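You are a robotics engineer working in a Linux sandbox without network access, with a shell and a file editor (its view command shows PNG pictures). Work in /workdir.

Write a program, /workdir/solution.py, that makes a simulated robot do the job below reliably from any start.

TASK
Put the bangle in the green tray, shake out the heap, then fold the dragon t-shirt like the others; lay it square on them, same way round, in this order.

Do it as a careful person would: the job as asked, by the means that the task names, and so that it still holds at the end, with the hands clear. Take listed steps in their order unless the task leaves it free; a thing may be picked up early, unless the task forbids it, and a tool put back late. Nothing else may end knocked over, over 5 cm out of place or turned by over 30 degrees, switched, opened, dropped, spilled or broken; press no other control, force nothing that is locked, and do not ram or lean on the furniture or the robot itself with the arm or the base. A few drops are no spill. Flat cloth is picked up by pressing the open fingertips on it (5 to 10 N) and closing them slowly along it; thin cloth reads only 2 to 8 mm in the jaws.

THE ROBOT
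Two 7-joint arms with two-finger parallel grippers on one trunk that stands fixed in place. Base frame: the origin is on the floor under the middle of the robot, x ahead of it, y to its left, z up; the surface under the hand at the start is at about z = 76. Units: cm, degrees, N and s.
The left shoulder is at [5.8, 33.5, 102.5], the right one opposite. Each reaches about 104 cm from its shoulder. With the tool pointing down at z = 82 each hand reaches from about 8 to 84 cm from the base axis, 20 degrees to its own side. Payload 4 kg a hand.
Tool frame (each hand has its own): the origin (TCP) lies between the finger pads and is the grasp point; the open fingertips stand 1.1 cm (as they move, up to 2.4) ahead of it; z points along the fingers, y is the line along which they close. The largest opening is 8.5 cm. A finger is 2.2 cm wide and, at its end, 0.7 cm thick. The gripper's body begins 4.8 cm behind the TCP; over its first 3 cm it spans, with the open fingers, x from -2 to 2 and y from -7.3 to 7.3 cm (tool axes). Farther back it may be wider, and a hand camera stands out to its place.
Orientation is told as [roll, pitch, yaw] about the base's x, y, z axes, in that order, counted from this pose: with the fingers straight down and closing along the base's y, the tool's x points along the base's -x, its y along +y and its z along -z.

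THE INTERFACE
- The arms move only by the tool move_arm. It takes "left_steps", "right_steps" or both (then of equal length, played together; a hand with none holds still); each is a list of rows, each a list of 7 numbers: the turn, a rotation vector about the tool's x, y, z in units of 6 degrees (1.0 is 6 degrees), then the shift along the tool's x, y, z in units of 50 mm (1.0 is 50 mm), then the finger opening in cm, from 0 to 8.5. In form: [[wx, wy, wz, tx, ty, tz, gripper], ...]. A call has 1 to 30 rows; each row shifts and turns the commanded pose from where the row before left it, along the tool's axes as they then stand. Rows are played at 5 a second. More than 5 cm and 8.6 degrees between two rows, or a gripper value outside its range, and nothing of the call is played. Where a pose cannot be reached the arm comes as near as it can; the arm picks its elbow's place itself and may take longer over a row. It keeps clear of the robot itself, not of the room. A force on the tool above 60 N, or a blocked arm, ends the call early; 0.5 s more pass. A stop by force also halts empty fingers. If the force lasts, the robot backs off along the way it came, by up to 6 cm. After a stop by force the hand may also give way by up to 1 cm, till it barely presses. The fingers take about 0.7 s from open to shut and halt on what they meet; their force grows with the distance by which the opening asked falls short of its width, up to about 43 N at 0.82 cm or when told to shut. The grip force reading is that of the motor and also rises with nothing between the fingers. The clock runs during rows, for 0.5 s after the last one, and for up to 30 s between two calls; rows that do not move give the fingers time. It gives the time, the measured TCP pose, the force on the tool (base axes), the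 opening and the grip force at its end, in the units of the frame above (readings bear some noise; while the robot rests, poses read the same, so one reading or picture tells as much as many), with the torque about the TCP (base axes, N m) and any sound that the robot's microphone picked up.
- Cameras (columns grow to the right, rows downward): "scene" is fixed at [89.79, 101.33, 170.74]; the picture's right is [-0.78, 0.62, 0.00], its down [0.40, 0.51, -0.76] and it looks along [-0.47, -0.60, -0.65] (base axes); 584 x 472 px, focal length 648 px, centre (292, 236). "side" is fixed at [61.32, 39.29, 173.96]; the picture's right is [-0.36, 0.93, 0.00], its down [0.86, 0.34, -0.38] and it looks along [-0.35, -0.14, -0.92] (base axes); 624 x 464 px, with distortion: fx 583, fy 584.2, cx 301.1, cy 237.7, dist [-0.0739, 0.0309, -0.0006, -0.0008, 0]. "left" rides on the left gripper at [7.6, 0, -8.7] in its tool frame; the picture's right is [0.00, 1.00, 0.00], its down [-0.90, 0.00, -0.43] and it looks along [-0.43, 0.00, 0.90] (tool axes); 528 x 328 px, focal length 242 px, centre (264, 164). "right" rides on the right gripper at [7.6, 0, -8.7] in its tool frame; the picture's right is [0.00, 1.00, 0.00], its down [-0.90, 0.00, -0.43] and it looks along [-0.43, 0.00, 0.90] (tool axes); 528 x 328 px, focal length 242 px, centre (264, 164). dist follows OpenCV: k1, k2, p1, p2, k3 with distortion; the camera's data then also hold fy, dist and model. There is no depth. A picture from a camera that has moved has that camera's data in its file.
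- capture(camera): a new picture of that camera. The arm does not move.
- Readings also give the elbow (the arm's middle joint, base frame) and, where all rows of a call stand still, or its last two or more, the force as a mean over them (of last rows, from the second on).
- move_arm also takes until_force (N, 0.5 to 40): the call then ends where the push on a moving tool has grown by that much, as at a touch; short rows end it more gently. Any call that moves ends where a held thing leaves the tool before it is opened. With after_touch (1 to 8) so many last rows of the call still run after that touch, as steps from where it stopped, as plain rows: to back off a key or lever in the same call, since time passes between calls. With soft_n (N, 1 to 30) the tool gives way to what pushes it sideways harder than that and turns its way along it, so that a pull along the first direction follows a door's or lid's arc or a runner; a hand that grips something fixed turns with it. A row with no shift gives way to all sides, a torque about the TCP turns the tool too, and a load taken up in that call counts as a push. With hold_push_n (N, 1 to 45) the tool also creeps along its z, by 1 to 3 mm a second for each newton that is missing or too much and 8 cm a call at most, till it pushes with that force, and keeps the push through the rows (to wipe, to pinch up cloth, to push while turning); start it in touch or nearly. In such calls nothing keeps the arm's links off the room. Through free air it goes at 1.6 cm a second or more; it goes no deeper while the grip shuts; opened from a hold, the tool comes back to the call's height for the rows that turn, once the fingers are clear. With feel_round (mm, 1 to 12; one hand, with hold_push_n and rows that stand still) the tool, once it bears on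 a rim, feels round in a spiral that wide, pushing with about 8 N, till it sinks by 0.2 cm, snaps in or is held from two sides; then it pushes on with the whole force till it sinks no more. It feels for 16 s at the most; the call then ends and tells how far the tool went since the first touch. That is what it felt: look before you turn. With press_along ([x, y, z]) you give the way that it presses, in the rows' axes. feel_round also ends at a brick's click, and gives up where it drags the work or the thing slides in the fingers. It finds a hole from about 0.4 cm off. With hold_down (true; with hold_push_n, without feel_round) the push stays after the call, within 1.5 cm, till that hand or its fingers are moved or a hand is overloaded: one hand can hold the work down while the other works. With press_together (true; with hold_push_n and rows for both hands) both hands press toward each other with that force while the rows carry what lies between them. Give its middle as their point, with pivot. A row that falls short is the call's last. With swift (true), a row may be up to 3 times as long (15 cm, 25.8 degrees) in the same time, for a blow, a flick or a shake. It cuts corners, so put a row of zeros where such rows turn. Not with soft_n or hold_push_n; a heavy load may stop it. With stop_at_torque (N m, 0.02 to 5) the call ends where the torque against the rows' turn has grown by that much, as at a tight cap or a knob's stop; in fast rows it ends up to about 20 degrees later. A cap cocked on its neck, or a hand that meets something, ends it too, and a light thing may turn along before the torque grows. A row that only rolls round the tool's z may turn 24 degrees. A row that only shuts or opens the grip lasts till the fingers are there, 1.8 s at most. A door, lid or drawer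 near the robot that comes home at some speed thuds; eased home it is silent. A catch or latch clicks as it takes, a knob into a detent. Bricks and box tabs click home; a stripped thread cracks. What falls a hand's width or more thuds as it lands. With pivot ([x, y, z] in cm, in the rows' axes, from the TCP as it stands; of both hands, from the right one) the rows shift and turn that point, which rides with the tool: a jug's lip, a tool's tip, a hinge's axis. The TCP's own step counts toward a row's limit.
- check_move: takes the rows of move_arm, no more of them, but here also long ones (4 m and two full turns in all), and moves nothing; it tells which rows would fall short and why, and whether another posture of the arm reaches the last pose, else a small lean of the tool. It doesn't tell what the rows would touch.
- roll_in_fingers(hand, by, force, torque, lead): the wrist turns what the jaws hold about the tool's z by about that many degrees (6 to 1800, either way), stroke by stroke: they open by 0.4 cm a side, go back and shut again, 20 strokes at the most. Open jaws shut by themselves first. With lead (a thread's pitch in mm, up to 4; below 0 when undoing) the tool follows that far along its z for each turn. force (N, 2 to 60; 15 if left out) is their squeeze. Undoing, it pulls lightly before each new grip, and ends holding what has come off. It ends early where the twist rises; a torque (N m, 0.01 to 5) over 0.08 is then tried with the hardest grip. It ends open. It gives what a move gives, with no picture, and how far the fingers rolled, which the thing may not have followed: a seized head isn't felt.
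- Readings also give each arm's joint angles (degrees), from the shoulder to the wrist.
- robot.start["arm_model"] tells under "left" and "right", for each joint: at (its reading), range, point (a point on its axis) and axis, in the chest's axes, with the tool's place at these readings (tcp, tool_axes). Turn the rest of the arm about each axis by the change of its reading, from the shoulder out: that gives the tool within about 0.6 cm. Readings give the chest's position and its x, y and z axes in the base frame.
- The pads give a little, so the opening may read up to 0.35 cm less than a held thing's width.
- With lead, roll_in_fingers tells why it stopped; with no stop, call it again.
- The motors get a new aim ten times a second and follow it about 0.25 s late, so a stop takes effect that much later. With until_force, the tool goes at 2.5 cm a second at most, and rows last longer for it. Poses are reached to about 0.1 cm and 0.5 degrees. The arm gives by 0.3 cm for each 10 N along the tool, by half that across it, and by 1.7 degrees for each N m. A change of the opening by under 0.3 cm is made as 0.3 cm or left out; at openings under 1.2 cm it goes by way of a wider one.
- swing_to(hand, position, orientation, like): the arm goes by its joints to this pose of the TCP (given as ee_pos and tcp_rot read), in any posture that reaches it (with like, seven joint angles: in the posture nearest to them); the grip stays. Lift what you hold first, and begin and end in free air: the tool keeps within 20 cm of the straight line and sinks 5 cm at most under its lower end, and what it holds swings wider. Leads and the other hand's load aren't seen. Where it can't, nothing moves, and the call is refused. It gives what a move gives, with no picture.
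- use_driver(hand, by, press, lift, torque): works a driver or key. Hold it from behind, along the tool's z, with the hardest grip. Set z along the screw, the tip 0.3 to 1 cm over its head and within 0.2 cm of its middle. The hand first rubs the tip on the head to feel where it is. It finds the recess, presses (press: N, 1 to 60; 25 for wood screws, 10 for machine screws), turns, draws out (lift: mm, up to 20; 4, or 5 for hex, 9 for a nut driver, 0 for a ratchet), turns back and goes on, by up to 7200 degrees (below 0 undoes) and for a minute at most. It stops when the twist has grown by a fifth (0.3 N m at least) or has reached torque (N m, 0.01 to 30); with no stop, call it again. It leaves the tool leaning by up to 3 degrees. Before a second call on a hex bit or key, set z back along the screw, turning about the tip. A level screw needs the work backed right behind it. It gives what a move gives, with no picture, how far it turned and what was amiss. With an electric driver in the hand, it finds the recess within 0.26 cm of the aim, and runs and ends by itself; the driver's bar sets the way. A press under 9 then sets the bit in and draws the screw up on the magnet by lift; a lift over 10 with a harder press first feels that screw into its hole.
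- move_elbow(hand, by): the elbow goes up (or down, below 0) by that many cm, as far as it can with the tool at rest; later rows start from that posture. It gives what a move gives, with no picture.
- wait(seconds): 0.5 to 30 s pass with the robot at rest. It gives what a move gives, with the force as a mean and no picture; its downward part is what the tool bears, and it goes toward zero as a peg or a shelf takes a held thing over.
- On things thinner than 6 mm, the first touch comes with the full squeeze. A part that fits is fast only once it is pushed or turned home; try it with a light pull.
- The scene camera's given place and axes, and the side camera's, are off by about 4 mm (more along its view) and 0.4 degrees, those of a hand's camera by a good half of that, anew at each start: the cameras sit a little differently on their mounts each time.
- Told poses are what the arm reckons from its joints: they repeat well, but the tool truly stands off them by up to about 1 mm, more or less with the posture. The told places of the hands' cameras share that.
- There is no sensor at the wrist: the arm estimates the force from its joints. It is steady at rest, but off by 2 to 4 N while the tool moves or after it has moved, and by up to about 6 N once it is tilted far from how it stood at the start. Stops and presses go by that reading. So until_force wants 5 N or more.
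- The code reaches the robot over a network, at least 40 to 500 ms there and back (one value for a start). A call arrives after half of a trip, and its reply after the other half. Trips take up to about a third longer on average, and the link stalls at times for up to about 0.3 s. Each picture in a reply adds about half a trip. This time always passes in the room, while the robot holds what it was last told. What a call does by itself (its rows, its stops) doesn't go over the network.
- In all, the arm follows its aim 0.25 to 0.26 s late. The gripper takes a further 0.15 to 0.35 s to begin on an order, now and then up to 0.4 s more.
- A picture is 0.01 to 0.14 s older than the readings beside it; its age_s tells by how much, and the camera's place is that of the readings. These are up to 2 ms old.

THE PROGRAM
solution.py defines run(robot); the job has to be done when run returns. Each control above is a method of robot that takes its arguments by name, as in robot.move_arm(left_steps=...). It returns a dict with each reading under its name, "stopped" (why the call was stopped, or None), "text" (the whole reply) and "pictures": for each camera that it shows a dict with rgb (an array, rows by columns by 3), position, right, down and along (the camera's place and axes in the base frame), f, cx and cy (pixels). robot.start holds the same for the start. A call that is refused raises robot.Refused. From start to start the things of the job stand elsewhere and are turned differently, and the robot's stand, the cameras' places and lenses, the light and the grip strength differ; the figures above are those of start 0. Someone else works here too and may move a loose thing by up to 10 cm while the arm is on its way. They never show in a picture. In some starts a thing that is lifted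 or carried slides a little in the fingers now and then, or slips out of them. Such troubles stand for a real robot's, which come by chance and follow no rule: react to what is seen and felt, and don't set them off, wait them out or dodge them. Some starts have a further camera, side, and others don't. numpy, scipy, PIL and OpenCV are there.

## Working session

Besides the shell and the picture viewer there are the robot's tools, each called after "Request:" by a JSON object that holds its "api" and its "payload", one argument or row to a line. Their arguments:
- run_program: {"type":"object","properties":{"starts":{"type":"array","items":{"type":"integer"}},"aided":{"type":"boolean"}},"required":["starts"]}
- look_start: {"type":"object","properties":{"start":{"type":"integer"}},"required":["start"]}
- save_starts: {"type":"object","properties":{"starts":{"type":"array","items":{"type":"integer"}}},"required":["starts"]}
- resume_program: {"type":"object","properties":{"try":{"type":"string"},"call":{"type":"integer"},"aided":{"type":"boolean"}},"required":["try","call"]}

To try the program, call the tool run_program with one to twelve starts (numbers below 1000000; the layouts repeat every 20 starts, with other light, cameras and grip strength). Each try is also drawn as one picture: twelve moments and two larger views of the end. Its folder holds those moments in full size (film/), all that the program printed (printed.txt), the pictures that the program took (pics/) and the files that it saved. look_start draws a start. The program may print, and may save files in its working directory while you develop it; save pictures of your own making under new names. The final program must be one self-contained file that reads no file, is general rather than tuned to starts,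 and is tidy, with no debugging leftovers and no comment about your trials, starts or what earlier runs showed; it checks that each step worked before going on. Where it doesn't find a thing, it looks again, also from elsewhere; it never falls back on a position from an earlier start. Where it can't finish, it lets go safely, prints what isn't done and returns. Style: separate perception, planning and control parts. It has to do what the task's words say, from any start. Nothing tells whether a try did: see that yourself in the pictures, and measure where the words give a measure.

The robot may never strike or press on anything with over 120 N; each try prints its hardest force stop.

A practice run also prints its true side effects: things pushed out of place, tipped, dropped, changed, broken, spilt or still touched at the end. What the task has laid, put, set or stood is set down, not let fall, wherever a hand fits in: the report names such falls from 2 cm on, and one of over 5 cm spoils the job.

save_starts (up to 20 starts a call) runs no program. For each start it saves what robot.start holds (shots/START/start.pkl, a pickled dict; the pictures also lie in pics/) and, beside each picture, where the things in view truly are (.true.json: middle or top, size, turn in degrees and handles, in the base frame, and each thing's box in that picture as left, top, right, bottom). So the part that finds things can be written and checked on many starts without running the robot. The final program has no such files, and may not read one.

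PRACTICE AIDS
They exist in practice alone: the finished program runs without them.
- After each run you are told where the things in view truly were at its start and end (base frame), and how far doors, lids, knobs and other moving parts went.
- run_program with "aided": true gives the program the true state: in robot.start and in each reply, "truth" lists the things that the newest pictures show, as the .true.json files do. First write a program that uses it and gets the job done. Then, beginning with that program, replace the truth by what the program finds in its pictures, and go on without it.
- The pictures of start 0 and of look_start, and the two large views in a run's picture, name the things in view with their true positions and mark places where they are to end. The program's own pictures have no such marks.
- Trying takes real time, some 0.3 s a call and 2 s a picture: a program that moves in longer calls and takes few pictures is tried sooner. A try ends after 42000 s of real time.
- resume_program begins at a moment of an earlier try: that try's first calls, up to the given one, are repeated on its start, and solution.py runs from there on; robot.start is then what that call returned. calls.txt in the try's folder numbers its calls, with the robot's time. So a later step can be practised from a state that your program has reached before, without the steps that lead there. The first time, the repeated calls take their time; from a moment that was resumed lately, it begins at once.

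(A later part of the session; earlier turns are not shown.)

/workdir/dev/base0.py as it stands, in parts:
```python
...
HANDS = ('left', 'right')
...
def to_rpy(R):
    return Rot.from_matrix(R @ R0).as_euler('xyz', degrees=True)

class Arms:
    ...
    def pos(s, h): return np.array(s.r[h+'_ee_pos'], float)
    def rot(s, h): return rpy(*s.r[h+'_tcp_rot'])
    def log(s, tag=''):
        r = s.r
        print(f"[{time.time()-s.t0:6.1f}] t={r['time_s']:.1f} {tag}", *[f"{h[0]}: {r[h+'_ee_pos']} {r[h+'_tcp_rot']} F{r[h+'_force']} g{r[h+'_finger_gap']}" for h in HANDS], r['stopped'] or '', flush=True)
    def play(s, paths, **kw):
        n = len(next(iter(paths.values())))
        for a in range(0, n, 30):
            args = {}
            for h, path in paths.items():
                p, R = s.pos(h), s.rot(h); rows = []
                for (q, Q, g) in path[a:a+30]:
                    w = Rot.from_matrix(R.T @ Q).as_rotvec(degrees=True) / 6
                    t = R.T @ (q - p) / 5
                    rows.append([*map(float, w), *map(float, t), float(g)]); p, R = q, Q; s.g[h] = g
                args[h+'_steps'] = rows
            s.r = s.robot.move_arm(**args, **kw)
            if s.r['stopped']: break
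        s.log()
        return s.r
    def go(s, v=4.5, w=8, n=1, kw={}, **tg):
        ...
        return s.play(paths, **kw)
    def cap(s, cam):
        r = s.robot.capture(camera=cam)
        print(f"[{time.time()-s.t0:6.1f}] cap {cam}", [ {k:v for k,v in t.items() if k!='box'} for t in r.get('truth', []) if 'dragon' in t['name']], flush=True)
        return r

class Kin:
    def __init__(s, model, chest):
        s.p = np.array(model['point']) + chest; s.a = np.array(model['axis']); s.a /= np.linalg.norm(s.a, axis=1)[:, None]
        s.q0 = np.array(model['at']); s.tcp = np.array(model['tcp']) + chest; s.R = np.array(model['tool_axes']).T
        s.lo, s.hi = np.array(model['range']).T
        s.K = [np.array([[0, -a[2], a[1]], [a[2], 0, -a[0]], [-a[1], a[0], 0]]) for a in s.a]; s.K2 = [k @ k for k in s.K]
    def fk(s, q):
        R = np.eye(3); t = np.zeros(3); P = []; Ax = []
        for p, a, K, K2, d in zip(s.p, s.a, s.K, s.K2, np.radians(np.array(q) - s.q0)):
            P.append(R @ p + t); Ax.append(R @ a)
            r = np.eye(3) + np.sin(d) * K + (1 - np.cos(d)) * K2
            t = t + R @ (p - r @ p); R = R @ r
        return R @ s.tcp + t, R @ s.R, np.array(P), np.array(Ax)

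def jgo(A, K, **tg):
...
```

View /workdir/tmp/a.png

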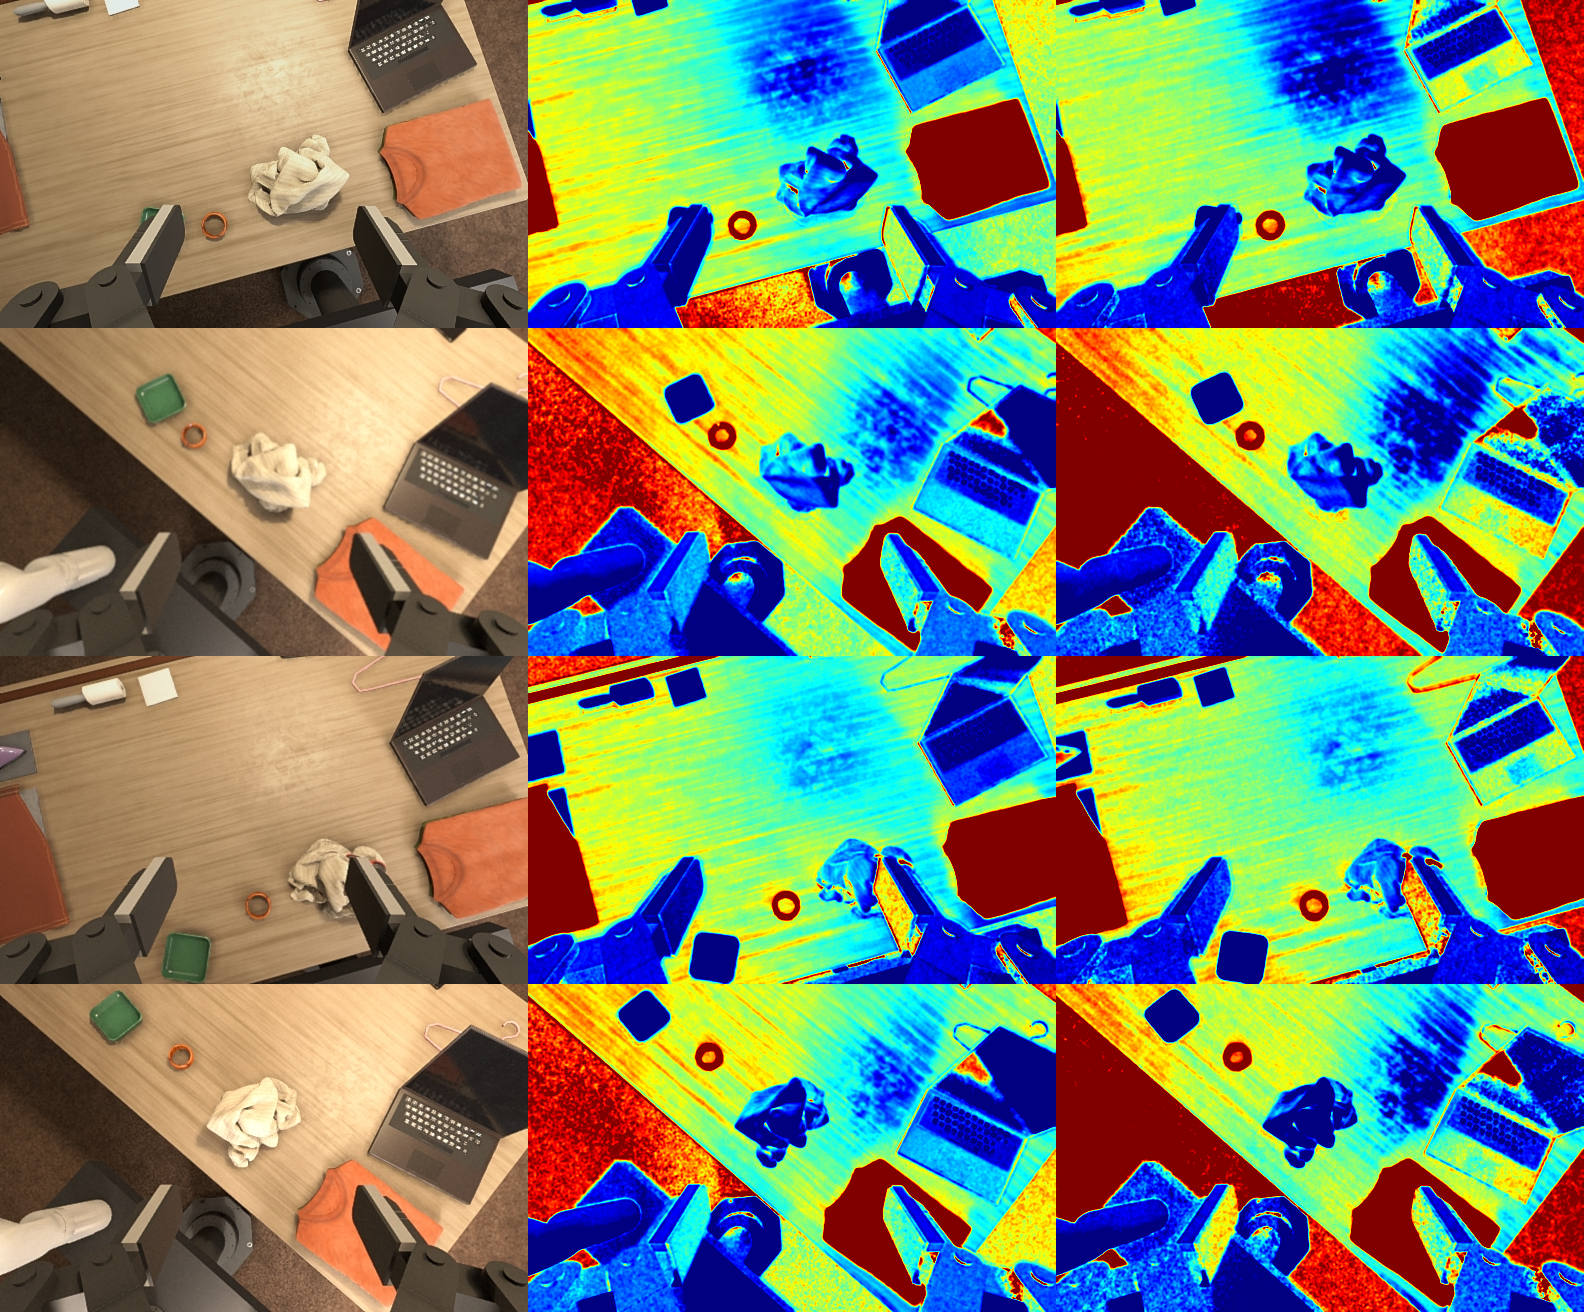

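```bash
cd /workdir; cat >> dev/base0.py <<'E'

def tool(heading=0, tilt=0, spin=0):
    return Rot.from_euler('ZY', [heading, -tilt], degrees=True).as_matrix() @ np.diag([1., -1., -1.]) @ Rot.from_euler('z', spin, degrees=True).as_matrix()
SH = {'left': np.array([6, 33, 102.5]), 'right': np.array([6, -33, 102.5])}
SG = {'left': 1, 'right': -1}
OT = {'left': 'right', 'right': 'left'}
def azim(h, p): return np.degrees(np.arctan2(p[1] - SH[h][1], p[0] - SH[h][0]))
E
cat > dev/ik.py <<'E'
import sys; sys.path.insert(0,'/workdir/dev')
from base0 import *
d=pickle.load(open('/workdir/shots/0/start.pkl','rb'))
K={h:Kin(d['arm_model'][h],np.array(d['chest position'])) for h in HANDS}
def ik(h,p,R,q,it=40):
    k=K[h]; q=np.array(q,float); mid=(k.lo+k.hi)/2; half=(k.hi-k.lo)/2
    for i in range(it):
        t,Rt,P,Ax=k.fk(q)
        e=np.r_[p-t,20*Rot.from_matrix(R@Rt.T).as_rotvec()]
        if i>3 and np.linalg.norm(e)<0.03: break
        J=np.vstack([np.cross(Ax,t-P).T,20*Ax.T])
        u=(q-mid)/half; g=-0.05*u**7; g[2]-=0.02*u[2]
        w=np.ones(7)
        for _ in range(3):
            Jw=J*w; Pi=Jw.T@np.linalg.inv(Jw@Jw.T+0.5*np.eye(6))
            dq=w*(Pi@e+(np.eye(7)-Pi@Jw)@g); dq=np.degrees(dq); dq*=min(1,10/np.abs(dq).max())
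            bad=((q+dq>k.hi)&(q>=k.hi-1e-6))|((q+dq<k.lo)&(q<=k.lo+1e-6))
            if not bad.any(): break
            w[bad]=0
        q=np.clip(q+dq,k.lo,k.hi)
    t,Rt,P,Ax=k.fk(q)
    return q,np.linalg.norm(p-t),np.degrees(Rot.from_matrix(R@Rt.T).magnitude()),P
def reach(h,p,R,q0=None):
    q=np.array([0,25,0,80,0,70,0.]) if q0 is None else q0
    p=np.array(p,float); p0,Ra=K[h].fk(q)[:2]; sl=Slerp([0,1],Rot.from_matrix([Ra,R]))
    for s in np.linspace(0,1,13)[1:]: q,e,a,P=ik(h,p0+(p-p0)*s,sl(s).as_matrix(),q)
    return q,e,a,P
if __name__=='__main__':
    np.set_printoptions(precision=0,suppress=True)
    def show(h,p,*a):
        q,e,an,P=reach(h,p,tool(*a)); print(h,p,np.round(a),q,'%.1f %.1f'%(e,an),'elbow',P[3])
    for z,t in((100,0),(120,28),(140,56),(160,84),(168,90),(175,105),(180,115),(185,130)):
        for h in HANDS: show(h,[52,8,z],azim(h,[52,8]),t)
    for z in (86,95,110,125):
        for dy in (0,20,35):
            show('left',[52-dy*.35,8+dy,z],-70,80); show('right',[52-dy*.35,8-dy,z],70,80)
E
python3 dev/ik.py
```

```text
left [52, 8, 100] [-29.   0.] [23. 32. -9. 72.  5. 76. -3.] 0.0 0.0 elbow [ 26.  25. 138.]
right [52, 8, 100] [42.  0.] [ 38.  46. -11.  45.   8.  89.  -4.] 0.0 0.0 elbow [ 30. -15. 132.]
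left [52, 8, 120] [-29.  28.] [ 19.   9. -11.  75.   3.  68.  -2.] 0.0 0.0 elbow [ 13.  31. 144.]
right [52, 8, 120] [42. 28.] [ 34.  23. -14.  56.   8.  73.  -4.] 0.0 0.0 elbow [ 20. -24. 141.]
left [52, 8, 140] [-29.  56.] [ 14.  -2. -13.  68.  -2.  58.   1.] 0.0 0.0 elbow [  4.  34. 145.]
right [52, 8, 140] [42. 56.] [ 30.  11. -17.  54.   7.  59.  -3.] 0.0 0.0 elbow [ 13. -30. 144.]
left [52, 8, 160] [-29.  84.] [ 11.  -5. -14.  58.  -6.  43.   3.] 0.0 0.0 elbow [  3.  34. 144.]
right [52, 8, 160] [42. 84.] [ 27.   9. -20.  44.   9.  44.  -4.] 0.0 0.0 elbow [ 12. -31. 144.]
left [52, 8, 168] [-29.  90.] [ 13.   1. -16.  41.   1.  48.  -0.] 0.0 0.0 elbow [  7.  33. 145.]
right [52, 8, 168] [42. 90.] [ 35.  17. -19.  20.  15.  53.  -3.] 0.0 0.0 elbow [ 16. -27. 143.]
left [52, 8, 175] [-29. 105.] [ 10.   1. -19.  43.   1.  31.  -0.] 0.0 0.0 elbow [  7.  33. 145.]
right [52, 8, 175] [ 42. 105.] [ 33.  17. -23.  24.  19.  35.  -6.] 0.0 0.0 elbow [ 16. -27. 143.]
left [52, 8, 180] [-29. 115.] [ 10.   4. -21.  41.   7.  21.  -4.] 0.0 0.0 elbow [  9.  33. 144.]
right [52, 8, 180] [ 42. 115.] [ 35.  21. -25.  17.  25.  28.  -7.] 0.0 0.0 elbow [ 19. -25. 142.]
left [52, 8, 185] [-29. 130.] [ 22.   7.  -9.  41.  25.   2. -23.] 0.0 0.1 elbow [ 11.  32. 144.]
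right [52, 8, 185] [ 42. 130.] [ 37.  28. -40.  10.  49.  14. -14.] 0.0 0.0 elbow [ 22. -22. 140.]
left [52.0, 8, 86] [-70  80] [-51. 100. -73. 119. -14.  -1. 121.] 0.0 0.0 elbow [31. 66. 96.]
right [52.0, 8, 86] [70 80] [-25.  98. -72. 116.  18. -24.  83.] 0.0 0.0 elbow [ 44. -51.  97.]
left [45.0, 28, 86] [-70  80] [-68.  72. -39. 117. -48.  48. 159.] 0.0 0.0 elbow [ 20.  70. 116.]
right [45.0, -12, 86] [70 80] [-62. 101. -69. 130. -25.  -2. 136.] 0.0 0.0 elbow [ 24. -70.  95.]
left [39.75, 43, 86] [-70  80] [-77.  67. -27. 102. -35.  74. 152.] 0.0 0.0 elbow [ 14.  71. 119.]
right [39.75, -27, 86] [70 80] [-69.  70. -33. 126. -52.  48. 170.] 0.0 0.0 elbow [ 19. -70. 117.]
left [52.0, 8, 95] [-70  80] [-27.  52. -29. 123. -99.  56. 175.] 0.0 0.0 elbow [ 35.  48. 129.]
right [52.0, 8, 95] [70 80] [-25.  89. -82. 119.  -5. -24.  94.] 0.0 0.0 elbow [ 44. -52. 104.]
left [45.0, 28, 95] [-70  80] [-61.  52. -30. 121. -59.  63. 159.] 0.0 0.0 elbow [ 21.  62. 128.]
right [45.0, -12, 95] [70 80] [ 19.  55.  48. 136. -97. 117. 175.] 0.2 0.9 elbow [ 39. -22. 126.]
left [39.75, 43, 95] [-70  80] [-73.  53. -21. 105. -42.  84. 151.] 0.0 0.0 elbow [ 15.  65. 128.]
right [39.75, -27, 95] [70 80] [-62.  50. -24. 129. -60.  66. 168.] 0.0 0.0 elbow [ 20. -61. 130.]
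left [52.0, 8, 110] [-70  80] [-30.  28. -32. 119. -91.  59. 145.] 0.0 0.0 elbow [ 23.  43. 140.]
right [52.0, 8, 110] [70 80] [  -9.   32.  -39.  115. -117.   42.  158.] 0.0 0.0 elbow [ 28. -37. 138.]
left [45.0, 28, 110] [-70  80] [-51.  27. -15. 117. -66.  87. 143.] 0.0 0.0 elbow [ 17.  48. 140.]
right [45.0, -12, 110] [70 80] [-31.  20. -20. 130. -88.  72. 148.] 0.0 0.0 elbow [ 18. -41. 142.]
left [39.75, 43, 110] [-70  80] [-67.  34. -11. 102. -51. 104. 141.] 0.0 0.0 elbow [ 15.  55. 137.]
right [39.75, -27, 110] [70 80] [-50.  22.  -8. 125. -64.  92. 149.] 0.0 0.0 elbow [ 15. -45. 142.]
left [52.0, 8, 125] [-70  80] [-22.  11. -19. 105. -85.  69. 114.] 0.0 0.0 elbow [ 13.  36. 144.]
right [52.0, 8, 125] [70 80] [ -5.  15. -30. 102. -94.  43. 115.] 0.0 0.0 elbow [ 16. -35. 143.]
left [45.0, 28, 125] [-70  80] [-43.  12.  -4. 103. -72. 102. 119.] 0.0 0.0 elbow [ 12.  39. 144.]
right [45.0, -12, 125] [70 80] [-21.   2.  -7. 115. -83.  81. 116.] 0.0 0.0 elbow [  7. -34. 145.]
left [39.75, 43, 125] [-70  80] [-69.  23. -14.  88. -61. 117. 119.] 0.0 0.0 elbow [ 11.  48. 141.]
right [39.75, -27, 125] [70 80] [-40.   6.   5. 111. -70. 107. 122.] 0.0 0.0 elbow [  9. -36. 144.]
```

```bash
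cd /workdir; python3 - <<'E'
s=open('dev/base0.py').read()
s=s.replace('''        print(f"[{time.time()-s.t0:6.1f}] t={r['time_s']:.1f} {tag}", *[f"{h[0]}: {r[h+'_ee_pos']} {r[h+'_tcp_rot']} F{r[h+'_force']} g{r[h+'_finger_gap']}" for h in HANDS], r['stopped'] or '', flush=True)''',
'''        L(f"[{time.time()-s.t0:5.0f}] t={r['time_s']:.1f} {tag}", *[f"{h[0]}: {np.round(r[h+'_ee_pos'],1).tolist()} F{r[h+'_force']} g{r[h+'_finger_gap']} q{np.round(r[h+'_joint angles']).astype(int).tolist()}" for h in HANDS], r['stopped'] or '', *[l for l in r['text'].split('\\n') if not l.startswith(('left_','right_','time_s','chest')) and 'allow a turn' not in l])''')
a=s.index('    def cap(s, cam)'); b=s.index('class Kin')
s=s[:a]+'''    def cap(s, cam, tag=''):
        r = s.robot.capture(camera=cam); s.n += 1
        s.T.update({t['name']: t for t in r.get('truth', [])})
        d = [t for t in r.get('truth', []) if 'dragon' in t['name']]
        L(f"   cap {s.n} {cam} {tag}", *[(t['own_corners'], t['neck'], t['lies_open']) for t in d])
        p = dict(r['pictures'][cam]); cv2.imwrite(f'c{s.n:03d}_{cam}_{tag}.png', p.pop('rgb')[..., ::-1])
        s.meta[s.n] = dict(cam=cam, tag=tag, pic=p, truth=r.get('truth'), r={k: v for k, v in s.r.items() if k not in ('pictures', 'arm_model')})
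        json.dump(s.meta, open('meta.json', 'w'), default=lambda a: a.tolist())
        return r

def L(*a):
    with open('log.txt', 'a') as f: print(*a, file=f)

'''+s[b:]
s=s.replace("s.n=0","s.n=0; s.meta={}; s.T={t['name']: t for t in robot.start.get('truth', [])}")
open('dev/base0.py','w').write(s)
E
cat > dev/e3.py <<'E'
def tipoff(g): return 2.4 - 5.7 * (1 - np.sqrt(1 - ((g / 2 - .63) / 5.7) ** 2))
def natural(h, p, extra=0):
    r = np.linalg.norm((np.array(p) - SH[h])[:2]); dz = p[2] - 102.5
    for t in range(int(np.clip((p[2] - 95) * 1.3, 0, 100)), 130, 2):
        if np.hypot(r - 31 * np.sin(np.radians(t)), dz + 31 * np.cos(np.radians(t))) < 70.5: break
    return t
def run(robot):
    A = Arms(robot)
    K = {h: Kin(robot.start['arm_model'][h], np.array(robot.start['chest position'])) for h in HANDS}
    T = A.T
    key = round(robot.start['left_ee_pos'][0], 1)
    V = {47.1: 'Qpf', 44.7: 'Qhb', 47.3: 'Qpb', 45.0: 'Qhf', 45.7: 'Ppf', 46.7: 'Phb', 40.1: 'Qhf', 40.9: 'Qpb', 42.5: 'Phf', 49.5: 'Qpf', 38.3: 'Qhb', 44.2: 'Ppb'}[key]
    print(V)
    S = lambda: T['dragon t-shirt']
    oc = lambda: np.array(S()['own_corners'])
    def heading(h):
        R = A.rot(h); y = R[:, 1]; return np.degrees(np.arctan2(y[0], -y[1]))
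    def wrap(a): return (a + 180) % 360 - 180
    def line(v=4.6, hd={}, g={}, kw={}, **tg):
        """polyline with natural tilt"""
        dense = {}
        for h, pts in tg.items():
            pts = np.array([A.pos(h)] + list(np.array(pts, float).reshape(-1, 3))); u = np.linspace(0, len(pts) - 1, 61)
            P = np.stack([np.interp(u, range(len(pts)), pts[:, i]) for i in range(3)], 1)
            o0 = wrap(heading(h) - azim(h, P[0])); o1 = wrap(hd[h] - azim(h, P[-1])) if h in hd else 0
            t0 = np.degrees(np.arccos(-A.rot(h)[2, 2])); tl = np.array([natural(h, p) for p in P], float)
            tl = np.convolve(np.r_[[tl[0]] * 3, tl, [tl[-1]] * 3], np.ones(7) / 7, 'valid'); tl[-1] = natural(h, P[-1]); f = u / u[-1]
            tl += (t0 - tl[0]) * (1 - f)
            Rs = Rot.from_euler('ZY', np.c_[[azim(h, p) for p in P] + o0 + (o1 - o0) * f, -tl], degrees=True) * Rot.from_matrix(np.diag([1., -1, -1]))
            Rs = Rot.concatenate([Rot.from_matrix(A.rot(h)), Rs[1:]])
            dense[h] = P, Rs
        c = np.max([np.maximum(np.linalg.norm(np.diff(P, axis=0), axis=1) / v, np.degrees((R[:-1].inv() * R[1:]).magnitude()) / (8.3 if v < 5 else 18)) for P, R in dense.values()], 0) + 1e-6
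        c = np.r_[0, np.cumsum(c)]; n = int(np.ceil(c[-1])); us = np.interp(np.linspace(0, c[-1], n + 1)[1:], c, range(61))
        paths = {}
        for h, (P, R) in dense.items():
            Q = Slerp(range(61), R)(us).as_matrix()
            paths[h] = [(np.array([np.interp(u, range(61), P[:, i]) for i in range(3)]), q, g.get(h, A.g[h])) for u, q in zip(us, Q)]
        return A.play(paths, **({'swift': True} if v > 5 else {}), **kw)
    def pinch(**tg):
        hd = {}
        for h, (p, a) in tg.items():
            hd[h] = azim(h, p) + (a - azim(h, p) + 90) % 180 - 90
        G = 6
        line(hd=hd, g={h: G for h in tg}, v=8, **{h: [p[0], p[1], 90] for h, (p, a) in tg.items()})
        for h in tg: A.cap(h, 'above')
        z = 76 + tipoff(G)
        line(hd=hd, **{h: [p[0], p[1], z + .5] for h, (p, a) in tg.items()})
        gs = [G, 5, 4, 3, 2, 1.2, 0, 0]
        if V[1] == 'h':
            A.play({h: [(np.array([p[0], p[1], z]), A.rot(h), g) for g in [G] + gs] for h, (p, a) in tg.items()}, hold_push_n=7)
        else:
            A.play({h: [(np.array([p[0] + .02 * (k % 2), p[1], 76 + tipoff(gs[max(k - 1, 0)]) - .2]), A.rot(h), g) for k, g in enumerate(gs)] for h, (p, a) in tg.items()})
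        for h in tg: A.cap(h, 'shut')
    def shake(*hs):
        A.play({h: [(A.pos(h) + [0, 0, dz], A.rot(h), 0) for dz in (-10, -10, 0, 0, -10, -10, 0, 0)] for h in hs}, swift=True)
    def look(tag):
        jgo(A, K, left=[15, 30, 0, 12, 0, 114, 0], right=[-5, 22, 0, 45, 0, 100, 0]); A.cap('left', tag); A.cap('scene', tag); A.cap('side', tag)
    jgo(A, K, left=[15, 30, 0, 12, 0, 114, 0], right=[0, 30, 0, 20, 0, 114, 0]); A.cap('left', 'survey'); A.cap('right', 'survey')
    R = tool()
    for _ in range(3):
        b = np.array(T['bangle']['centre']); t = np.array(T['bangle tray']['top'])
        A.go(left=([b[0], b[1]+3.35, 90], R, 4)); A.cap('left', 'bangle')
        b = np.array(T['bangle']['centre'])
        A.go(left=([b[0], b[1]+3.35, 78.8], R, 4), v=3); A.go(left=(None, None, 0))
        A.go(left=([b[0], b[1]+3.35, 82.3], R, 0), v=3); A.cap('left', 'held'); A.cap('scene')
        if A.r['left_finger_gap'] > .3: break
    t = np.array(T['bangle tray']['top'])
    A.go(left=([t[0], t[1]+3.35, 82.3], R, 0), v=3); A.go(left=([t[0], t[1]+3.35, 79.4], R, 0), v=1)
    A.go(left=(None, None, 1.8)); A.go(left=([t[0], t[1]+3.35, 92], R), v=3)
    L('touch calibration')
    for g in (8.5, 6, 4, 1.5):
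        A.go(left=([70, 45, 80], R, g)); A.go(left=([70, 45, 76.5], R, g), v=.15, kw=dict(until_force=6)); A.go(left=([70, 45, 80], R, g))
    look('heap')
    c = np.array(S()['centre']); xe = max(T['bangle']['centre'][0] - 14, 22)
    HP = {'right': np.array([56, 14, 174.]), 'left': np.array([66, 4, 174.])}
    WATCH = {'left': [-10, 10, 0, 75, 0, 60, 0], 'right': [-10, 10, 0, 75, 0, 60, 0]}
    def hang(h):
        o = OT[h]; p = A.pos(h); po = A.pos(o); w = np.array([45, 55 * SG[o], 122.])
        line(v=7, g={o: 8.5}, hd={o: -SG[o] * 50}, **{h: [[p[0], p[1], 105], HP[h]], o: [(po + w) / 2, w]})
        shake(h)
        A.go(**{o: (None, tool(-SG[o] * 55, 80))}, kw=dict(swift=True), w=12)
        A.cap(o, 'hang'); A.cap('scene', 'hang')
        k = int(np.argmin(oc()[:, 2])); return k, np.linalg.norm(oc() - A.pos(h), axis=1)
    def lay(h, ell, run):
        d = (SH[h] - HP[h]) * [1, 1, 0]; d /= np.linalg.norm(d); o = OT[h]
        if h == 'right': d = np.array([-.35, -.94, 0])
        else: d = np.array([-.6, .8, 0])
        a = HP[h].copy(); a[2] = min(174, 76 + ell + 4); b = a + d * run; b[2] = a[2] - run * .75
        line(**{h: [a, b] if a[2] < 170 else [b]}); A.cap(o, 'tail'); A.cap('scene', 'tail'); A.cap('side', 'tail')
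        return d
    def inward(k, r=2.5):
        p = oc()[k]; d = (np.array(S()['centre']) - p)[:2]; d /= np.linalg.norm(d)
        return p[:2] + r * d, np.degrees(np.arctan2(d[1], d[0]))
    def spread(dist, tag, z=165):
        ym = 8
        P = lambda h, x, z, dist=dist: [x, ym + SG[h] * dist / 2, z]
        line(v=6, **{h: [P(h, 55, max(115, A.pos(h)[2]), dist * .75), P(h, 52, z, dist - 3)] for h in HANDS})
        shake(*HANDS)
        A.go(**{h: (A.pos(h) + [0, SG[h] * 4, 0],) for h in HANDS}, v=.5, kw=dict(until_force=5))
        dist = A.pos('left')[1] - A.pos('right')[1] - 1; L('dist', dist)
        A.cap('scene', tag + 'air'); A.cap('side', tag + 'air'); A.cap('left', tag + 'air')
        ell = z - oc()[:, 2].min()
        if V[2] == 'f':
            line(**{h: [P(h, 36, 76 + ell + 2, dist), P(h, 62, 76 + ell * .45, dist), P(h, 80, 86, dist), P(h, 93, 80.5, dist)] for h in HANDS})
        else:
            line(**{h: [P(h, 84, 76 + ell + 2, dist), P(h, 60, 76 + ell * .55, dist), P(h, 42, 90, dist), P(h, 33, 80.5, dist)] for h in HANDS})
        A.go(left=(None, None, 5), right=(None, None, 5))
        line(v=7, g={h: 8.5 for h in HANDS}, **{h: A.pos(h) + [0, 0, 15] for h in HANDS})
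        look(tag)
    if V[0] == 'P':
        pinch(right=inward(0, 2)); k, D = hang('right'); lay('right', D[k], 30)
        p = A.pos('right'); line(right=[p[0], p[1] - 22, 100]); A.cap('left', 'long'); A.cap('side', 'long'); A.cap('scene', 'long')
        pinch(left=inward(1, 1.5)); spread(max(D[1], 40), 'hem')
    else:
        line(v=7, right=[c[0], c[1], 96], left=[45, 55, 122]); line(right=[c[0], c[1], 86.5]); A.go(right=(None, None, 0)); A.cap('right', 'top')
        k, D = hang('right'); d = lay('right', D[k], 28)
        pinch(left=(oc()[k][:2] + 2.5 * d[:2], np.degrees(np.arctan2(d[1], d[0]))))
        k1 = k; k, D = hang('left'); d = lay('left', D[k], 30)
        pinch(right=(oc()[k][:2] + 2.5 * d[:2], np.degrees(np.arctan2(d[1], d[0]))))
        L('holding', k1, k, D); print('holding', k1, k, D.round())
        spread(D[k] - 4, 'diag', 150)
    A.r = robot.wait(seconds=3); A.log('wait'); A.r = robot.wait(seconds=2); A.log('wait')
E
cat > dev/mock.py <<'E'
"""kinematic dry run: no cloth, catches code errors and unreachable rows"""
import sys,os,copy; sys.path.insert(0,'/workdir/dev')
from ik import *
class Mock:
    class Refused(Exception): pass
    def __init__(s,n):
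        s.start=pickle.load(open(f'/workdir/shots/{n}/start.pkl','rb'))
        s.start['truth']=json.load(open(f'/workdir/shots/{n}/pics/000_scene.true.json'))['things']
        s.q={h:np.array(s.start[h+'_joint angles']) for h in HANDS}; s.g={h:8.5 for h in HANDS}; s.t=0
    def read(s,txt=''):
        r=dict(stopped=None,text=txt,time_s=s.t,pictures={},truth=s.start['truth'])
        for h in HANDS:
            p,R,P,_=K[h].fk(s.q[h]); r.update({h+'_ee_pos':p.round(2).tolist(),h+'_tcp_rot':to_rpy(R).round(1).tolist(),h+'_force':[0,0,0],h+'_finger_gap':max(s.g[h],.5),h+'_joint angles':s.q[h].round(1).tolist(),h+'_grip_force':0,h+'_elbow':P[3].tolist()})
        return r
    def move_arm(s,left_steps=None,right_steps=None,swift=False,**kw):
        txt=''
        for h,rows in(('left',left_steps),('right',right_steps)):
            if not rows: continue
            assert len(rows)<=30; n=len(rows)
            p,R=K[h].fk(s.q[h])[:2]; R=Rot.from_matrix(R).as_matrix()
            for r in rows:
                r=np.array(r); m=3 if swift else 1
                assert np.linalg.norm(r[:3])*6<=8.6*m and np.linalg.norm(r[3:6])<=m and 0<=r[6]<=8.5,r
                p=p+R@r[3:6]*5; R=R@Rot.from_rotvec(r[:3]*6,degrees=True).as_matrix(); s.g[h]=r[6]
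                s.q[h],e,a,_=ik(h,p,R,s.q[h])
                if e>.5 or a>2: txt=f'{h} SHORT {e:.1f} {a:.1f} at {p.round()}'
        s.t+=n*.2+.7
        if txt: print(txt)
        return s.read(txt)
    def wait(s,seconds): s.t+=seconds; return s.read()
    def capture(s,camera): s.t+=.3; return dict(pictures={camera:s.start['pictures'][camera]},truth=s.start['truth'],stopped=None,text='')
if __name__=='__main__':
    os.makedirs('/workdir/tmp/mock',exist_ok=True); os.chdir('/workdir/tmp/mock'); sys.path.insert(0,'/workdir'); import solution
    for n in sys.argv[1:]:
        if os.path.exists('log.txt'): os.remove('log.txt')
        m=Mock(int(n)); solution.run(m); print(n,'t',m.t)
E
cat dev/base0.py dev/e3.py > solution.py; python3 dev/mock.py 0 1 6 10 2>&1 | tail -30
```

```text
Qpf
right SHORT 15.2 32.7 at [46. 18. 90.]
right SHORT 18.1 32.6 at [46. 18. 78.]
Traceback (most recent call last):
  File "/workdir/dev/mock.py", line 36, in <module>
    m=Mock(int(n)); solution.run(m); print(n,'t',m.t)
                    ~~~~~~~~~~~~^^^
  File "/workdir/solution.py", line 214, in run
    pinch(right=(oc()[k][:2] + 2.5 * d[:2], np.degrees(np.arctan2(d[1], d[0]))))
    ~~~~~^^^^^^^^^^^^^^^^^^^^^^^^^^^^^^^^^^^^^^^^^^^^^^^^^^^^^^^^^^^^^^^^^^^^^^^
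  File "/workdir/solution.py", line 147, in pinch
    A.play({h: [(np.array([p[0] + .02 * (k % 2), p[1], 76 + tipoff(gs[max(k - 1, 0)]) - .2]), A.rot(h), g) for k, g in enumerate(gs)] for h, (p, a) in tg.items()})
    ~~~~~~^^^^^^^^^^^^^^^^^^^^^^^^^^^^^^^^^^^^^^^^^^^^^^^^^^^^^^^^^^^^^^^^^^^^^^^^^^^^^^^^^^^^^^^^^^^^^^^^^^^^^^^^^^^^^^^^^^^^^^^^^^^^^^^^^^^^^^^^^^^^^^^^^^^^^^^^^
  File "/workdir/solution.py", line 33, in play
    s.r = s.robot.move_arm(**args, **kw)
          ~~~~~~~~~~~~~~~~^^^^^^^^^^^^^^
  File "/workdir/dev/mock.py", line 23, in move_arm
    assert np.linalg.norm(r[:3])*6<=8.6*m and np.linalg.norm(r[3:6])<=m and 0<=r[6]<=8.5,r
           ^^^^^^^^^^^^^^^^^^^^^^^^^^^^^^^^^^^^^^^^^^^^^^^^^^^^^^^^^^^^^^^^^^^^^^^^^^^^^
AssertionError: [ 0.          0.          0.          2.80936372 -2.02297576  1.13122257
  6.        ]
```

```bash
cd /workdir; grep -v cap tmp/mock/log.txt | sed 's/F\[0, 0, 0\]//g' | tail -16 | cut -c8-220
```

```text
 t=57.7  l: [45.0, 55.0, 122.0]  g1.5 q[-13, -6, 14, 91, 3, 61, -2] r: [46.4, 10.1, 96.0]  g8.5 q[46, 42, -2, 61, 2, 76, -1]  
 t=59.0  l: [45.0, 55.0, 122.0]  g1.5 q[-13, -6, 14, 91, 3, 61, -2] r: [46.4, 10.1, 86.5]  g8.5 q[46, 47, -2, 69, 2, 64, -1]  
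 t=59.9  l: [45.0, 55.0, 122.0]  g1.5 q[-13, -6, 14, 91, 3, 61, -2] r: [46.4, 10.1, 86.5]  g0.5 q[46, 47, -2, 69, 2, 64, -1]  
 t=63.5  l: [45.0, 55.0, 122.0]  g8.5 q[-37, 20, 25, 62, -43, 109, 100] r: [56.0, 14.1, 174.0]  g0.5 q[43, 22, 0, 34, 0, 7, 0]  
 t=65.8  l: [45.0, 55.0, 122.0]  g8.5 q[-37, 20, 25, 62, -43, 109, 100] r: [56.0, 14.1, 174.0]  g0.5 q[43, 22, -1, 34, 1, 7, -1]  
 t=67.3  l: [45.0, 55.0, 122.0]  g8.5 q[-62, 32, 6, 79, -70, 116, 119] r: [56.0, 14.1, 174.0]  g0.5 q[43, 22, -1, 34, 1, 7, -1]  
 t=70.4  l: [45.0, 55.0, 122.0]  g8.5 q[-62, 32, 6, 79, -70, 116, 119] r: [46.2, -12.3, 153.0]  g0.5 q[32, -15, 3, 70, 3, 50, -2]  
 t=73.4  l: [46.9, 13.2, 90.0]  g6.0 q[20, 29, -8, 97, 5, 54, 81] r: [46.2, -12.3, 153.0]  g0.5 q[32, -15, 3, 70, 3, 50, -2]  
 t=75.0  l: [46.9, 13.2, 78.4]  g6.0 q[22, 40, -6, 104, 6, 36, 79] r: [46.2, -12.3, 153.0]  g0.5 q[32, -15, 3, 70, 3, 50, -2]  
 t=77.3  l: [46.9, 13.2, 78.2]  g0.5 q[22, 40, -6, 104, 6, 36, 79] r: [46.2, -12.3, 153.0]  g0.5 q[32, -15, 3, 70, 3, 50, -2]  
 t=81.3  l: [66.0, 4.0, 174.0]  g0.5 q[30, 18, 10, 35, -15, 13, 10] r: [45.0, -55.0, 122.0]  g8.5 q[88, -40, 87, 63, 12, 97, 60]  
 t=83.6  l: [66.0, 4.0, 174.0]  g0.5 q[32, 18, 14, 35, -20, 14, 13] r: [45.0, -55.0, 122.0]  g8.5 q[88, -40, 87, 63, 12, 97, 60]  
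 t=85.1  l: [66.0, 4.0, 174.0]  g0.5 q[32, 18, 14, 35, -20, 14, 13] r: [45.0, -55.0, 122.0]  g8.5 q[78, -70, 75, 80, -2, 76, 69]  
 t=88.2  l: [48.0, 28.0, 151.5]  g0.5 q[35, -19, 12, 73, 22, 54, -15] r: [45.0, -55.0, 122.0]  g8.5 q[78, -70, 75, 80, -2, 76, 69]  
 t=91.8  l: [48.0, 28.0, 151.5]  g0.5 q[35, -19, 12, 73, 22, 54, -15] r: [56.5, 7.5, 94.9]  g6.0 q[175, -65, 91, 83, 73, 67, 27]  right SHORT 15.2 32.7 at [46. 18. 90.]
 t=94.4  l: [48.0, 28.0, 151.5]  g0.5 q[35, -19, 12, 73, 22, 54, -15] r: [58.0, 4.2, 81.7]  g6.0 q[175, -74, 100, 85, 80, 63, 21]  right SHORT 18.1 32.6 at [46. 18. 78.]
```

```bash
cd /workdir; python3 - <<'E'
s=open('dev/e3.py').read()
a=s.index('def natural'); b=s.index('def run')
s=s[:a]+'''def natural(h, p):
    r = np.linalg.norm((np.array(p) - SH[h])[:2]); t = np.radians(np.arange(0, 131))
    wr, wz = r - 31 * np.sin(t), p[2] - 102.5 + 31 * np.cos(t); d = np.hypot(wr, wz)
    fore = np.arctan2(wr, wz) + np.arccos(np.clip((d * d + 31.4 ** 2 - 42.1 ** 2) / (2 * d * 31.4), -1, 1))
    ok = (d < 71.5) & (np.pi - t - fore < np.radians(102))
    return int(np.argmax(ok)) if ok.any() else int(np.argmin(d))
'''+s[b:]
s=s.replace("w = np.array([45, 55 * SG[o], 122.])","w = np.array([54, 8 + 44 * SG[o], 118.])").replace("hd={o: -SG[o] * 50}","hd={o: -SG[o] * 30}").replace("tool(-SG[o] * 55, 80)","tool(-SG[o] * 55, 70)")
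s=s.replace("np.array([56, 14, 174.])","np.array([56, 16, 174.])").replace("d = np.array([-.35, -.94, 0])","d = np.array([0., -1, 0])").replace("d = np.array([-.6, .8, 0])","d = np.array([-.2, .98, 0])")
s=s.replace("P(h, 52, z, dist - 3)","P(h, 60, z, dist - 3)").replace("P(h, 36, 76 + ell + 2, dist), P(h, 62, 76 + ell * .45, dist)","P(h, 48, 76 + ell + 2, dist), P(h, 42, 76 + ell * .75, dist), P(h, 62, 76 + ell * .42, dist)")
open('dev/e3.py','w').write(s)
s=open('dev/base0.py').read()
s=s.replace("""                    rows.append([*map(float, w), *map(float, t), float(g)]); p, R = q, Q; s.g[h] = g""","""                    m = 2.98 if kw.get('swift') else .99
                    w *= min(1, 1.43 * m / (np.linalg.norm(w) + 1e-9)); t *= min(1, m / (np.linalg.norm(t) + 1e-9))
                    rows.append([*map(float, w), *map(float, t), float(g)]); s.g[h] = g
                    p = p + R @ t * 5; R = R @ Rot.from_rotvec(w * 6, degrees=True).as_matrix()""")
open('dev/base0.py','w').write(s)
E
cat dev/base0.py dev/e3.py > solution.py; python3 dev/mock.py 6 10 1 0 2>&1 | tail -30;  grep -v cap tmp/mock/log.txt | sed 's/F\[0, 0, 0\]//g' | tail -22 | cut -c8-220
```

```text
/workdir/solution.py:125: RuntimeWarning: invalid value encountered in arccos
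  t0 = np.degrees(np.arccos(-A.rot(h)[2, 2])); tl = np.array([natural(h, p) for p in P], float)
Ppf
Traceback (most recent call last):
  File "/workdir/dev/mock.py", line 36, in <module>
    m=Mock(int(n)); solution.run(m); print(n,'t',m.t)
                    ~~~~~~~~~~~~^^^
  File "/workdir/solution.py", line 212, in run
    pinch(left=inward(1, 1.5)); spread(max(D[1], 40), 'hem')
    ~~~~~^^^^^^^^^^^^^^^^^^^^^
  File "/workdir/solution.py", line 146, in pinch
    line(hd=hd, **{h: [p[0], p[1], z + .5] for h, (p, a) in tg.items()})
    ~~~~^^^^^^^^^^^^^^^^^^^^^^^^^^^^^^^^^^^^^^^^^^^^^^^^^^^^^^^^^^^^^^^^
  File "/workdir/solution.py", line 128, in line
    Rs = Rot.from_euler('ZY', np.c_[[azim(h, p) for p in P] + o0 + (o1 - o0) * f, -tl], degrees=True) * Rot.from_matrix(np.diag([1., -1, -1]))
         ~~~~~~~~~~~~~~~~~~~~~~~~~~~~~~~~~~~~~~~~~~~~~~~~~~~~~~~~~~~~~~~~~~~~~~~~~~~~~~~~~~~~~~~~~~~~~^~~~~~~~~~~~~~~~~~~~~~~~~~~~~~~~~~~~~~~~
  File "scipy/spatial/transform/_rotation.pyx", line 2692, in scipy.spatial.transform._rotation.Rotation.__mul__
  File "scipy/spatial/transform/_rotation.pyx", line 870, in scipy.spatial.transform._rotation.Rotation.__init__
ValueError: Found zero norm quaternions in `quat`.
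 t=22.9  l: [70.0, 45.0, 80.0]  g8.5 q[-10, 60, 1, 54, -1, 66, 11] r: [59.7, -32.8, 129.4]  g8.5 q[6, 30, 26, 21, -18, 115, 4]  
 t=28.4  l: [70.0, 45.0, 76.5]  g8.5 q[-11, 62, 0, 55, 0, 62, 11] r: [59.7, -32.8, 129.4]  g8.5 q[6, 30, 26, 21, -18, 115, 4]  
 t=29.3  l: [70.0, 45.0, 80.0]  g8.5 q[-11, 60, 0, 54, 0, 66, 11] r: [59.7, -32.8, 129.4]  g8.5 q[6, 30, 26, 21, -18, 115, 4]  
 t=30.2  l: [70.0, 45.0, 80.0]  g6.0 q[-11, 60, 0, 54, 0, 66, 11] r: [59.7, -32.8, 129.4]  g8.5 q[6, 30, 26, 21, -18, 115, 4]  
 t=35.7  l: [70.0, 45.0, 76.5]  g6.0 q[-11, 62, 0, 55, 0, 62, 11] r: [59.7, -32.8, 129.4]  g8.5 q[6, 30, 26, 21, -18, 115, 4]  
 t=36.6  l: [70.0, 45.0, 80.0]  g6.0 q[-11, 60, 0, 54, 0, 66, 11] r: [59.7, -32.8, 129.4]  g8.5 q[6, 30, 26, 21, -18, 115, 4]  
 t=37.5  l: [70.0, 45.0, 80.0]  g4.0 q[-11, 60, 0, 54, 0, 66, 11] r: [59.7, -32.8, 129.4]  g8.5 q[6, 30, 26, 21, -18, 115, 4]  
 t=43.0  l: [70.0, 45.0, 76.5]  g4.0 q[-11, 62, 0, 55, 0, 62, 11] r: [59.7, -32.8, 129.4]  g8.5 q[6, 30, 26, 21, -18, 115, 4]  
 t=43.9  l: [70.0, 45.0, 80.0]  g4.0 q[-11, 60, 0, 54, 0, 66, 11] r: [59.7, -32.8, 129.4]  g8.5 q[6, 30, 26, 21, -18, 115, 4]  
 t=44.8  l: [70.0, 45.0, 80.0]  g1.5 q[-11, 60, 0, 54, 0, 66, 11] r: [59.7, -32.8, 129.4]  g8.5 q[6, 30, 26, 21, -18, 115, 4]  
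 t=50.3  l: [70.0, 45.0, 76.5]  g1.5 q[-11, 62, 0, 55, 0, 62, 11] r: [59.7, -32.8, 129.4]  g8.5 q[6, 30, 26, 21, -18, 115, 4]  
 t=51.2  l: [70.0, 45.0, 80.0]  g1.5 q[-11, 60, 0, 54, 0, 66, 11] r: [59.7, -32.8, 129.4]  g8.5 q[6, 30, 26, 21, -18, 115, 4]  
 t=54.9  l: [58.8, 18.7, 134.0]  g1.5 q[15, 30, -2, 12, 1, 114, 0] r: [57.5, -37.4, 123.6]  g8.5 q[4, 22, 18, 46, -8, 100, 5]  
 t=58.1  l: [58.8, 18.7, 134.0]  g1.5 q[15, 30, -2, 12, 1, 114, 0] r: [43.6, 12.1, 90.0]  g6.0 q[46, 45, -9, 67, 7, 69, 40]  
 t=59.7  l: [58.8, 18.7, 134.0]  g1.5 q[15, 30, -2, 12, 1, 114, 0] r: [43.7, 12.1, 78.4]  g6.0 q[46, 53, -8, 74, 8, 54, 39]  
 t=62.0  l: [58.8, 18.7, 134.0]  g1.5 q[15, 30, -2, 12, 1, 114, 0] r: [43.7, 12.1, 78.2]  g0.5 q[46, 53, -7, 74, 7, 54, 39]  
 t=66.0  l: [54.0, 52.0, 118.0]  g8.5 q[-25, 28, -3, 44, -3, 104, 52] r: [56.0, 16.0, 174.0]  g0.5 q[45, 25, 3, 28, -5, 11, 3]  
 t=68.3  l: [54.0, 52.0, 118.0]  g8.5 q[-25, 28, -3, 44, -3, 104, 52] r: [56.0, 16.0, 174.0]  g0.5 q[46, 25, 5, 28, -8, 11, 5]  
 t=70.2  l: [54.0, 52.0, 118.0]  g8.5 q[-66, 35, -22, 73, -55, 93, 108] r: [56.0, 16.0, 174.0]  g0.5 q[46, 25, 5, 28, -8, 11, 5]  
 t=73.3  l: [54.0, 52.0, 118.0]  g8.5 q[-66, 35, -22, 73, -55, 93, 108] r: [56.0, -14.0, 151.5]  g0.5 q[28, 11, 15, 28, -7, 84, 2]  
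 t=77.5  l: [54.0, 52.0, 118.0]  g8.5 q[-66, 35, -22, 73, -55, 93, 108] r: [56.0, -36.0, 100.0]  g0.5 q[7, 28, 17, 78, -8, 75, 7]  
 t=80.7  l: [45.0, -0.0, 90.0]  g6.0 q[21, 39, -32, 85, 22, 62, -78] r: [56.0, -36.0, 100.0]  g0.5 q[7, 28, 17, 78, -8, 75, 7]  
```

```bash
cd /workdir; python3 - <<'E'
s=open('dev/e3.py').read()
s=s.replace("np.arccos(-A.rot(h)[2, 2])","np.arccos(np.clip(-A.rot(h)[2, 2], -1, 1))")
s=s.replace("        pinch(right=inward(0, 2))","        line(v=7, left=[54, 55, 120]); pinch(right=inward(0, 2))")
s=s.replace("left=[45, 55, 122]","left=[54, 55, 120]")
s=s.replace("""        line(v=7, g={o: 8.5}, hd""","""        if A.g[o] == 0:
            line(v=7, **{h: [58, 6 + SG[h] * 18, 120], o: [58, 6 + SG[o] * 18, 118]}); A.go(**{o: (None, None, 8.5)}); p = A.pos(h); po = A.pos(o)
        line(v=7, g={o: 8.5}, hd""").replace("[p[0], p[1], 105]","[p[0], p[1], p[2] + 22]")
open('dev/e3.py','w').write(s)
E
cat dev/base0.py dev/e3.py > solution.py; python3 dev/mock.py 6 10 1 0 7 14 2>&1 | tail -30;  grep -v cap tmp/mock/log.txt | sed 's/F\[0, 0, 0\]//g' | tail -12 | cut -c8-220
```

```text
Ppf
6 t 114.69999999999992
Phb
left SHORT 0.6 1.1 at [ 83.  60. 166.]
10 t 115.49999999999993
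Qhb
holding 1 1 [100. 100.  98.  99.]
1 t 125.29999999999993
Qpf
holding 1 1 [100. 100. 103. 101.]
0 t 125.09999999999991
Qpf
holding 1 1 [98. 98. 98. 98.]
7 t 123.6999999999999
Ppb
left SHORT 0.6 1.0 at [ 83.  59. 166.]
14 t 114.29999999999991
 t=83.2  l: [60.1, 5.0, 78.4]  g6.0 q[22, 56, -11, 68, 11, 57, 82] r: [56.0, -36.0, 100.0]  g0.5 q[4, 28, 12, 78, -6, 74, 5]  
 t=85.5  l: [60.1, 5.0, 78.2]  g0.5 q[22, 56, -10, 68, 10, 57, 83] r: [56.0, -36.0, 100.0]  g0.5 q[4, 28, 12, 78, -6, 74, 5]  
 t=90.1  l: [60.0, 55.9, 165.0]  g0.5 q[-15, 11, 16, 28, -10, 57, 3] r: [60.0, -39.9, 165.0]  g0.5 q[-1, 8, 11, 28, -5, 64, 2]  
 t=92.4  l: [60.0, 55.9, 165.0]  g0.5 q[-14, 11, 18, 28, -10, 57, 3] r: [60.0, -39.9, 165.0]  g0.5 q[0, 8, 13, 28, -6, 64, 2]  
 t=94.7  l: [60.0, 59.9, 165.0]  g0.5 q[-24, 14, 14, 23, -19, 60, 8] r: [60.0, -43.9, 165.0]  g0.5 q[-10, 9, 11, 26, -16, 65, 8]  
2.81
 t=102.1  l: [33.0, 59.4, 80.5]  g0.5 q[-22, 34, 32, 119, -30, 35, 30] r: [33.0, -43.4, 80.5]  g0.5 q[-6, 25, 20, 135, -22, 23, 23]  left SHORT 0.6 1.0 at [ 83.  59. 166.]
 t=103.0  l: [33.0, 59.4, 80.5]  g5.0 q[-22, 34, 31, 119, -30, 35, 30] r: [33.0, -43.4, 80.5]  g5.0 q[-6, 25, 19, 135, -21, 23, 23]  
 t=104.3  l: [33.0, 59.4, 95.5]  g8.5 q[-12, 18, 42, 108, -14, 60, 15] r: [33.0, -43.4, 95.5]  g8.5 q[7, 4, 31, 122, -2, 55, 4]  
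 t=108.4  l: [58.8, 18.8, 134.0]  g8.5 q[17, 30, 14, 13, -12, 114, 2] r: [57.5, -37.4, 123.6]  g8.5 q[4, 22, 19, 46, -9, 100, 5]  
 t=112.3 wait l: [58.8, 18.8, 134.0]  g8.5 q[17, 30, 14, 13, -12, 114, 2] r: [57.5, -37.4, 123.6]  g8.5 q[4, 22, 19, 46, -9, 100, 5]  
 t=114.3 wait l: [58.8, 18.8, 134.0]  g8.5 q[17, 30, 14, 13, -12, 114, 2] r: [57.5, -37.4, 123.6]  g8.5 q[4, 22, 19, 46, -9, 100, 5]  
```

```bash
cd /workdir; python3 - <<'E'
s=open('dev/e3.py').read()
s=s.replace("def pinch(**tg):","def pinch(again=False, **tg):").replace("if V[1] == 'h':","if (V[1] == 'h') != again:")
s=s.replace("""        for h in tg: A.cap(h, 'shut')
""","""        for h in tg: A.cap(h, 'shut')
        print('pinch', V[1], again, [A.r[h + '_finger_gap'] for h in tg])
        if not again and any(A.r[h + '_finger_gap'] < .06 for h in tg): pinch(True, **tg)
""")
open('dev/e3.py','w').write(s)
E
cat dev/base0.py dev/e3.py > solution.py; python3 dev/mock.py 1 2>&1 | tail -3
```

```text
pinch h False [0.5]
holding 1 1 [100. 100.  98.  99.]
1 t 125.29999999999993
```

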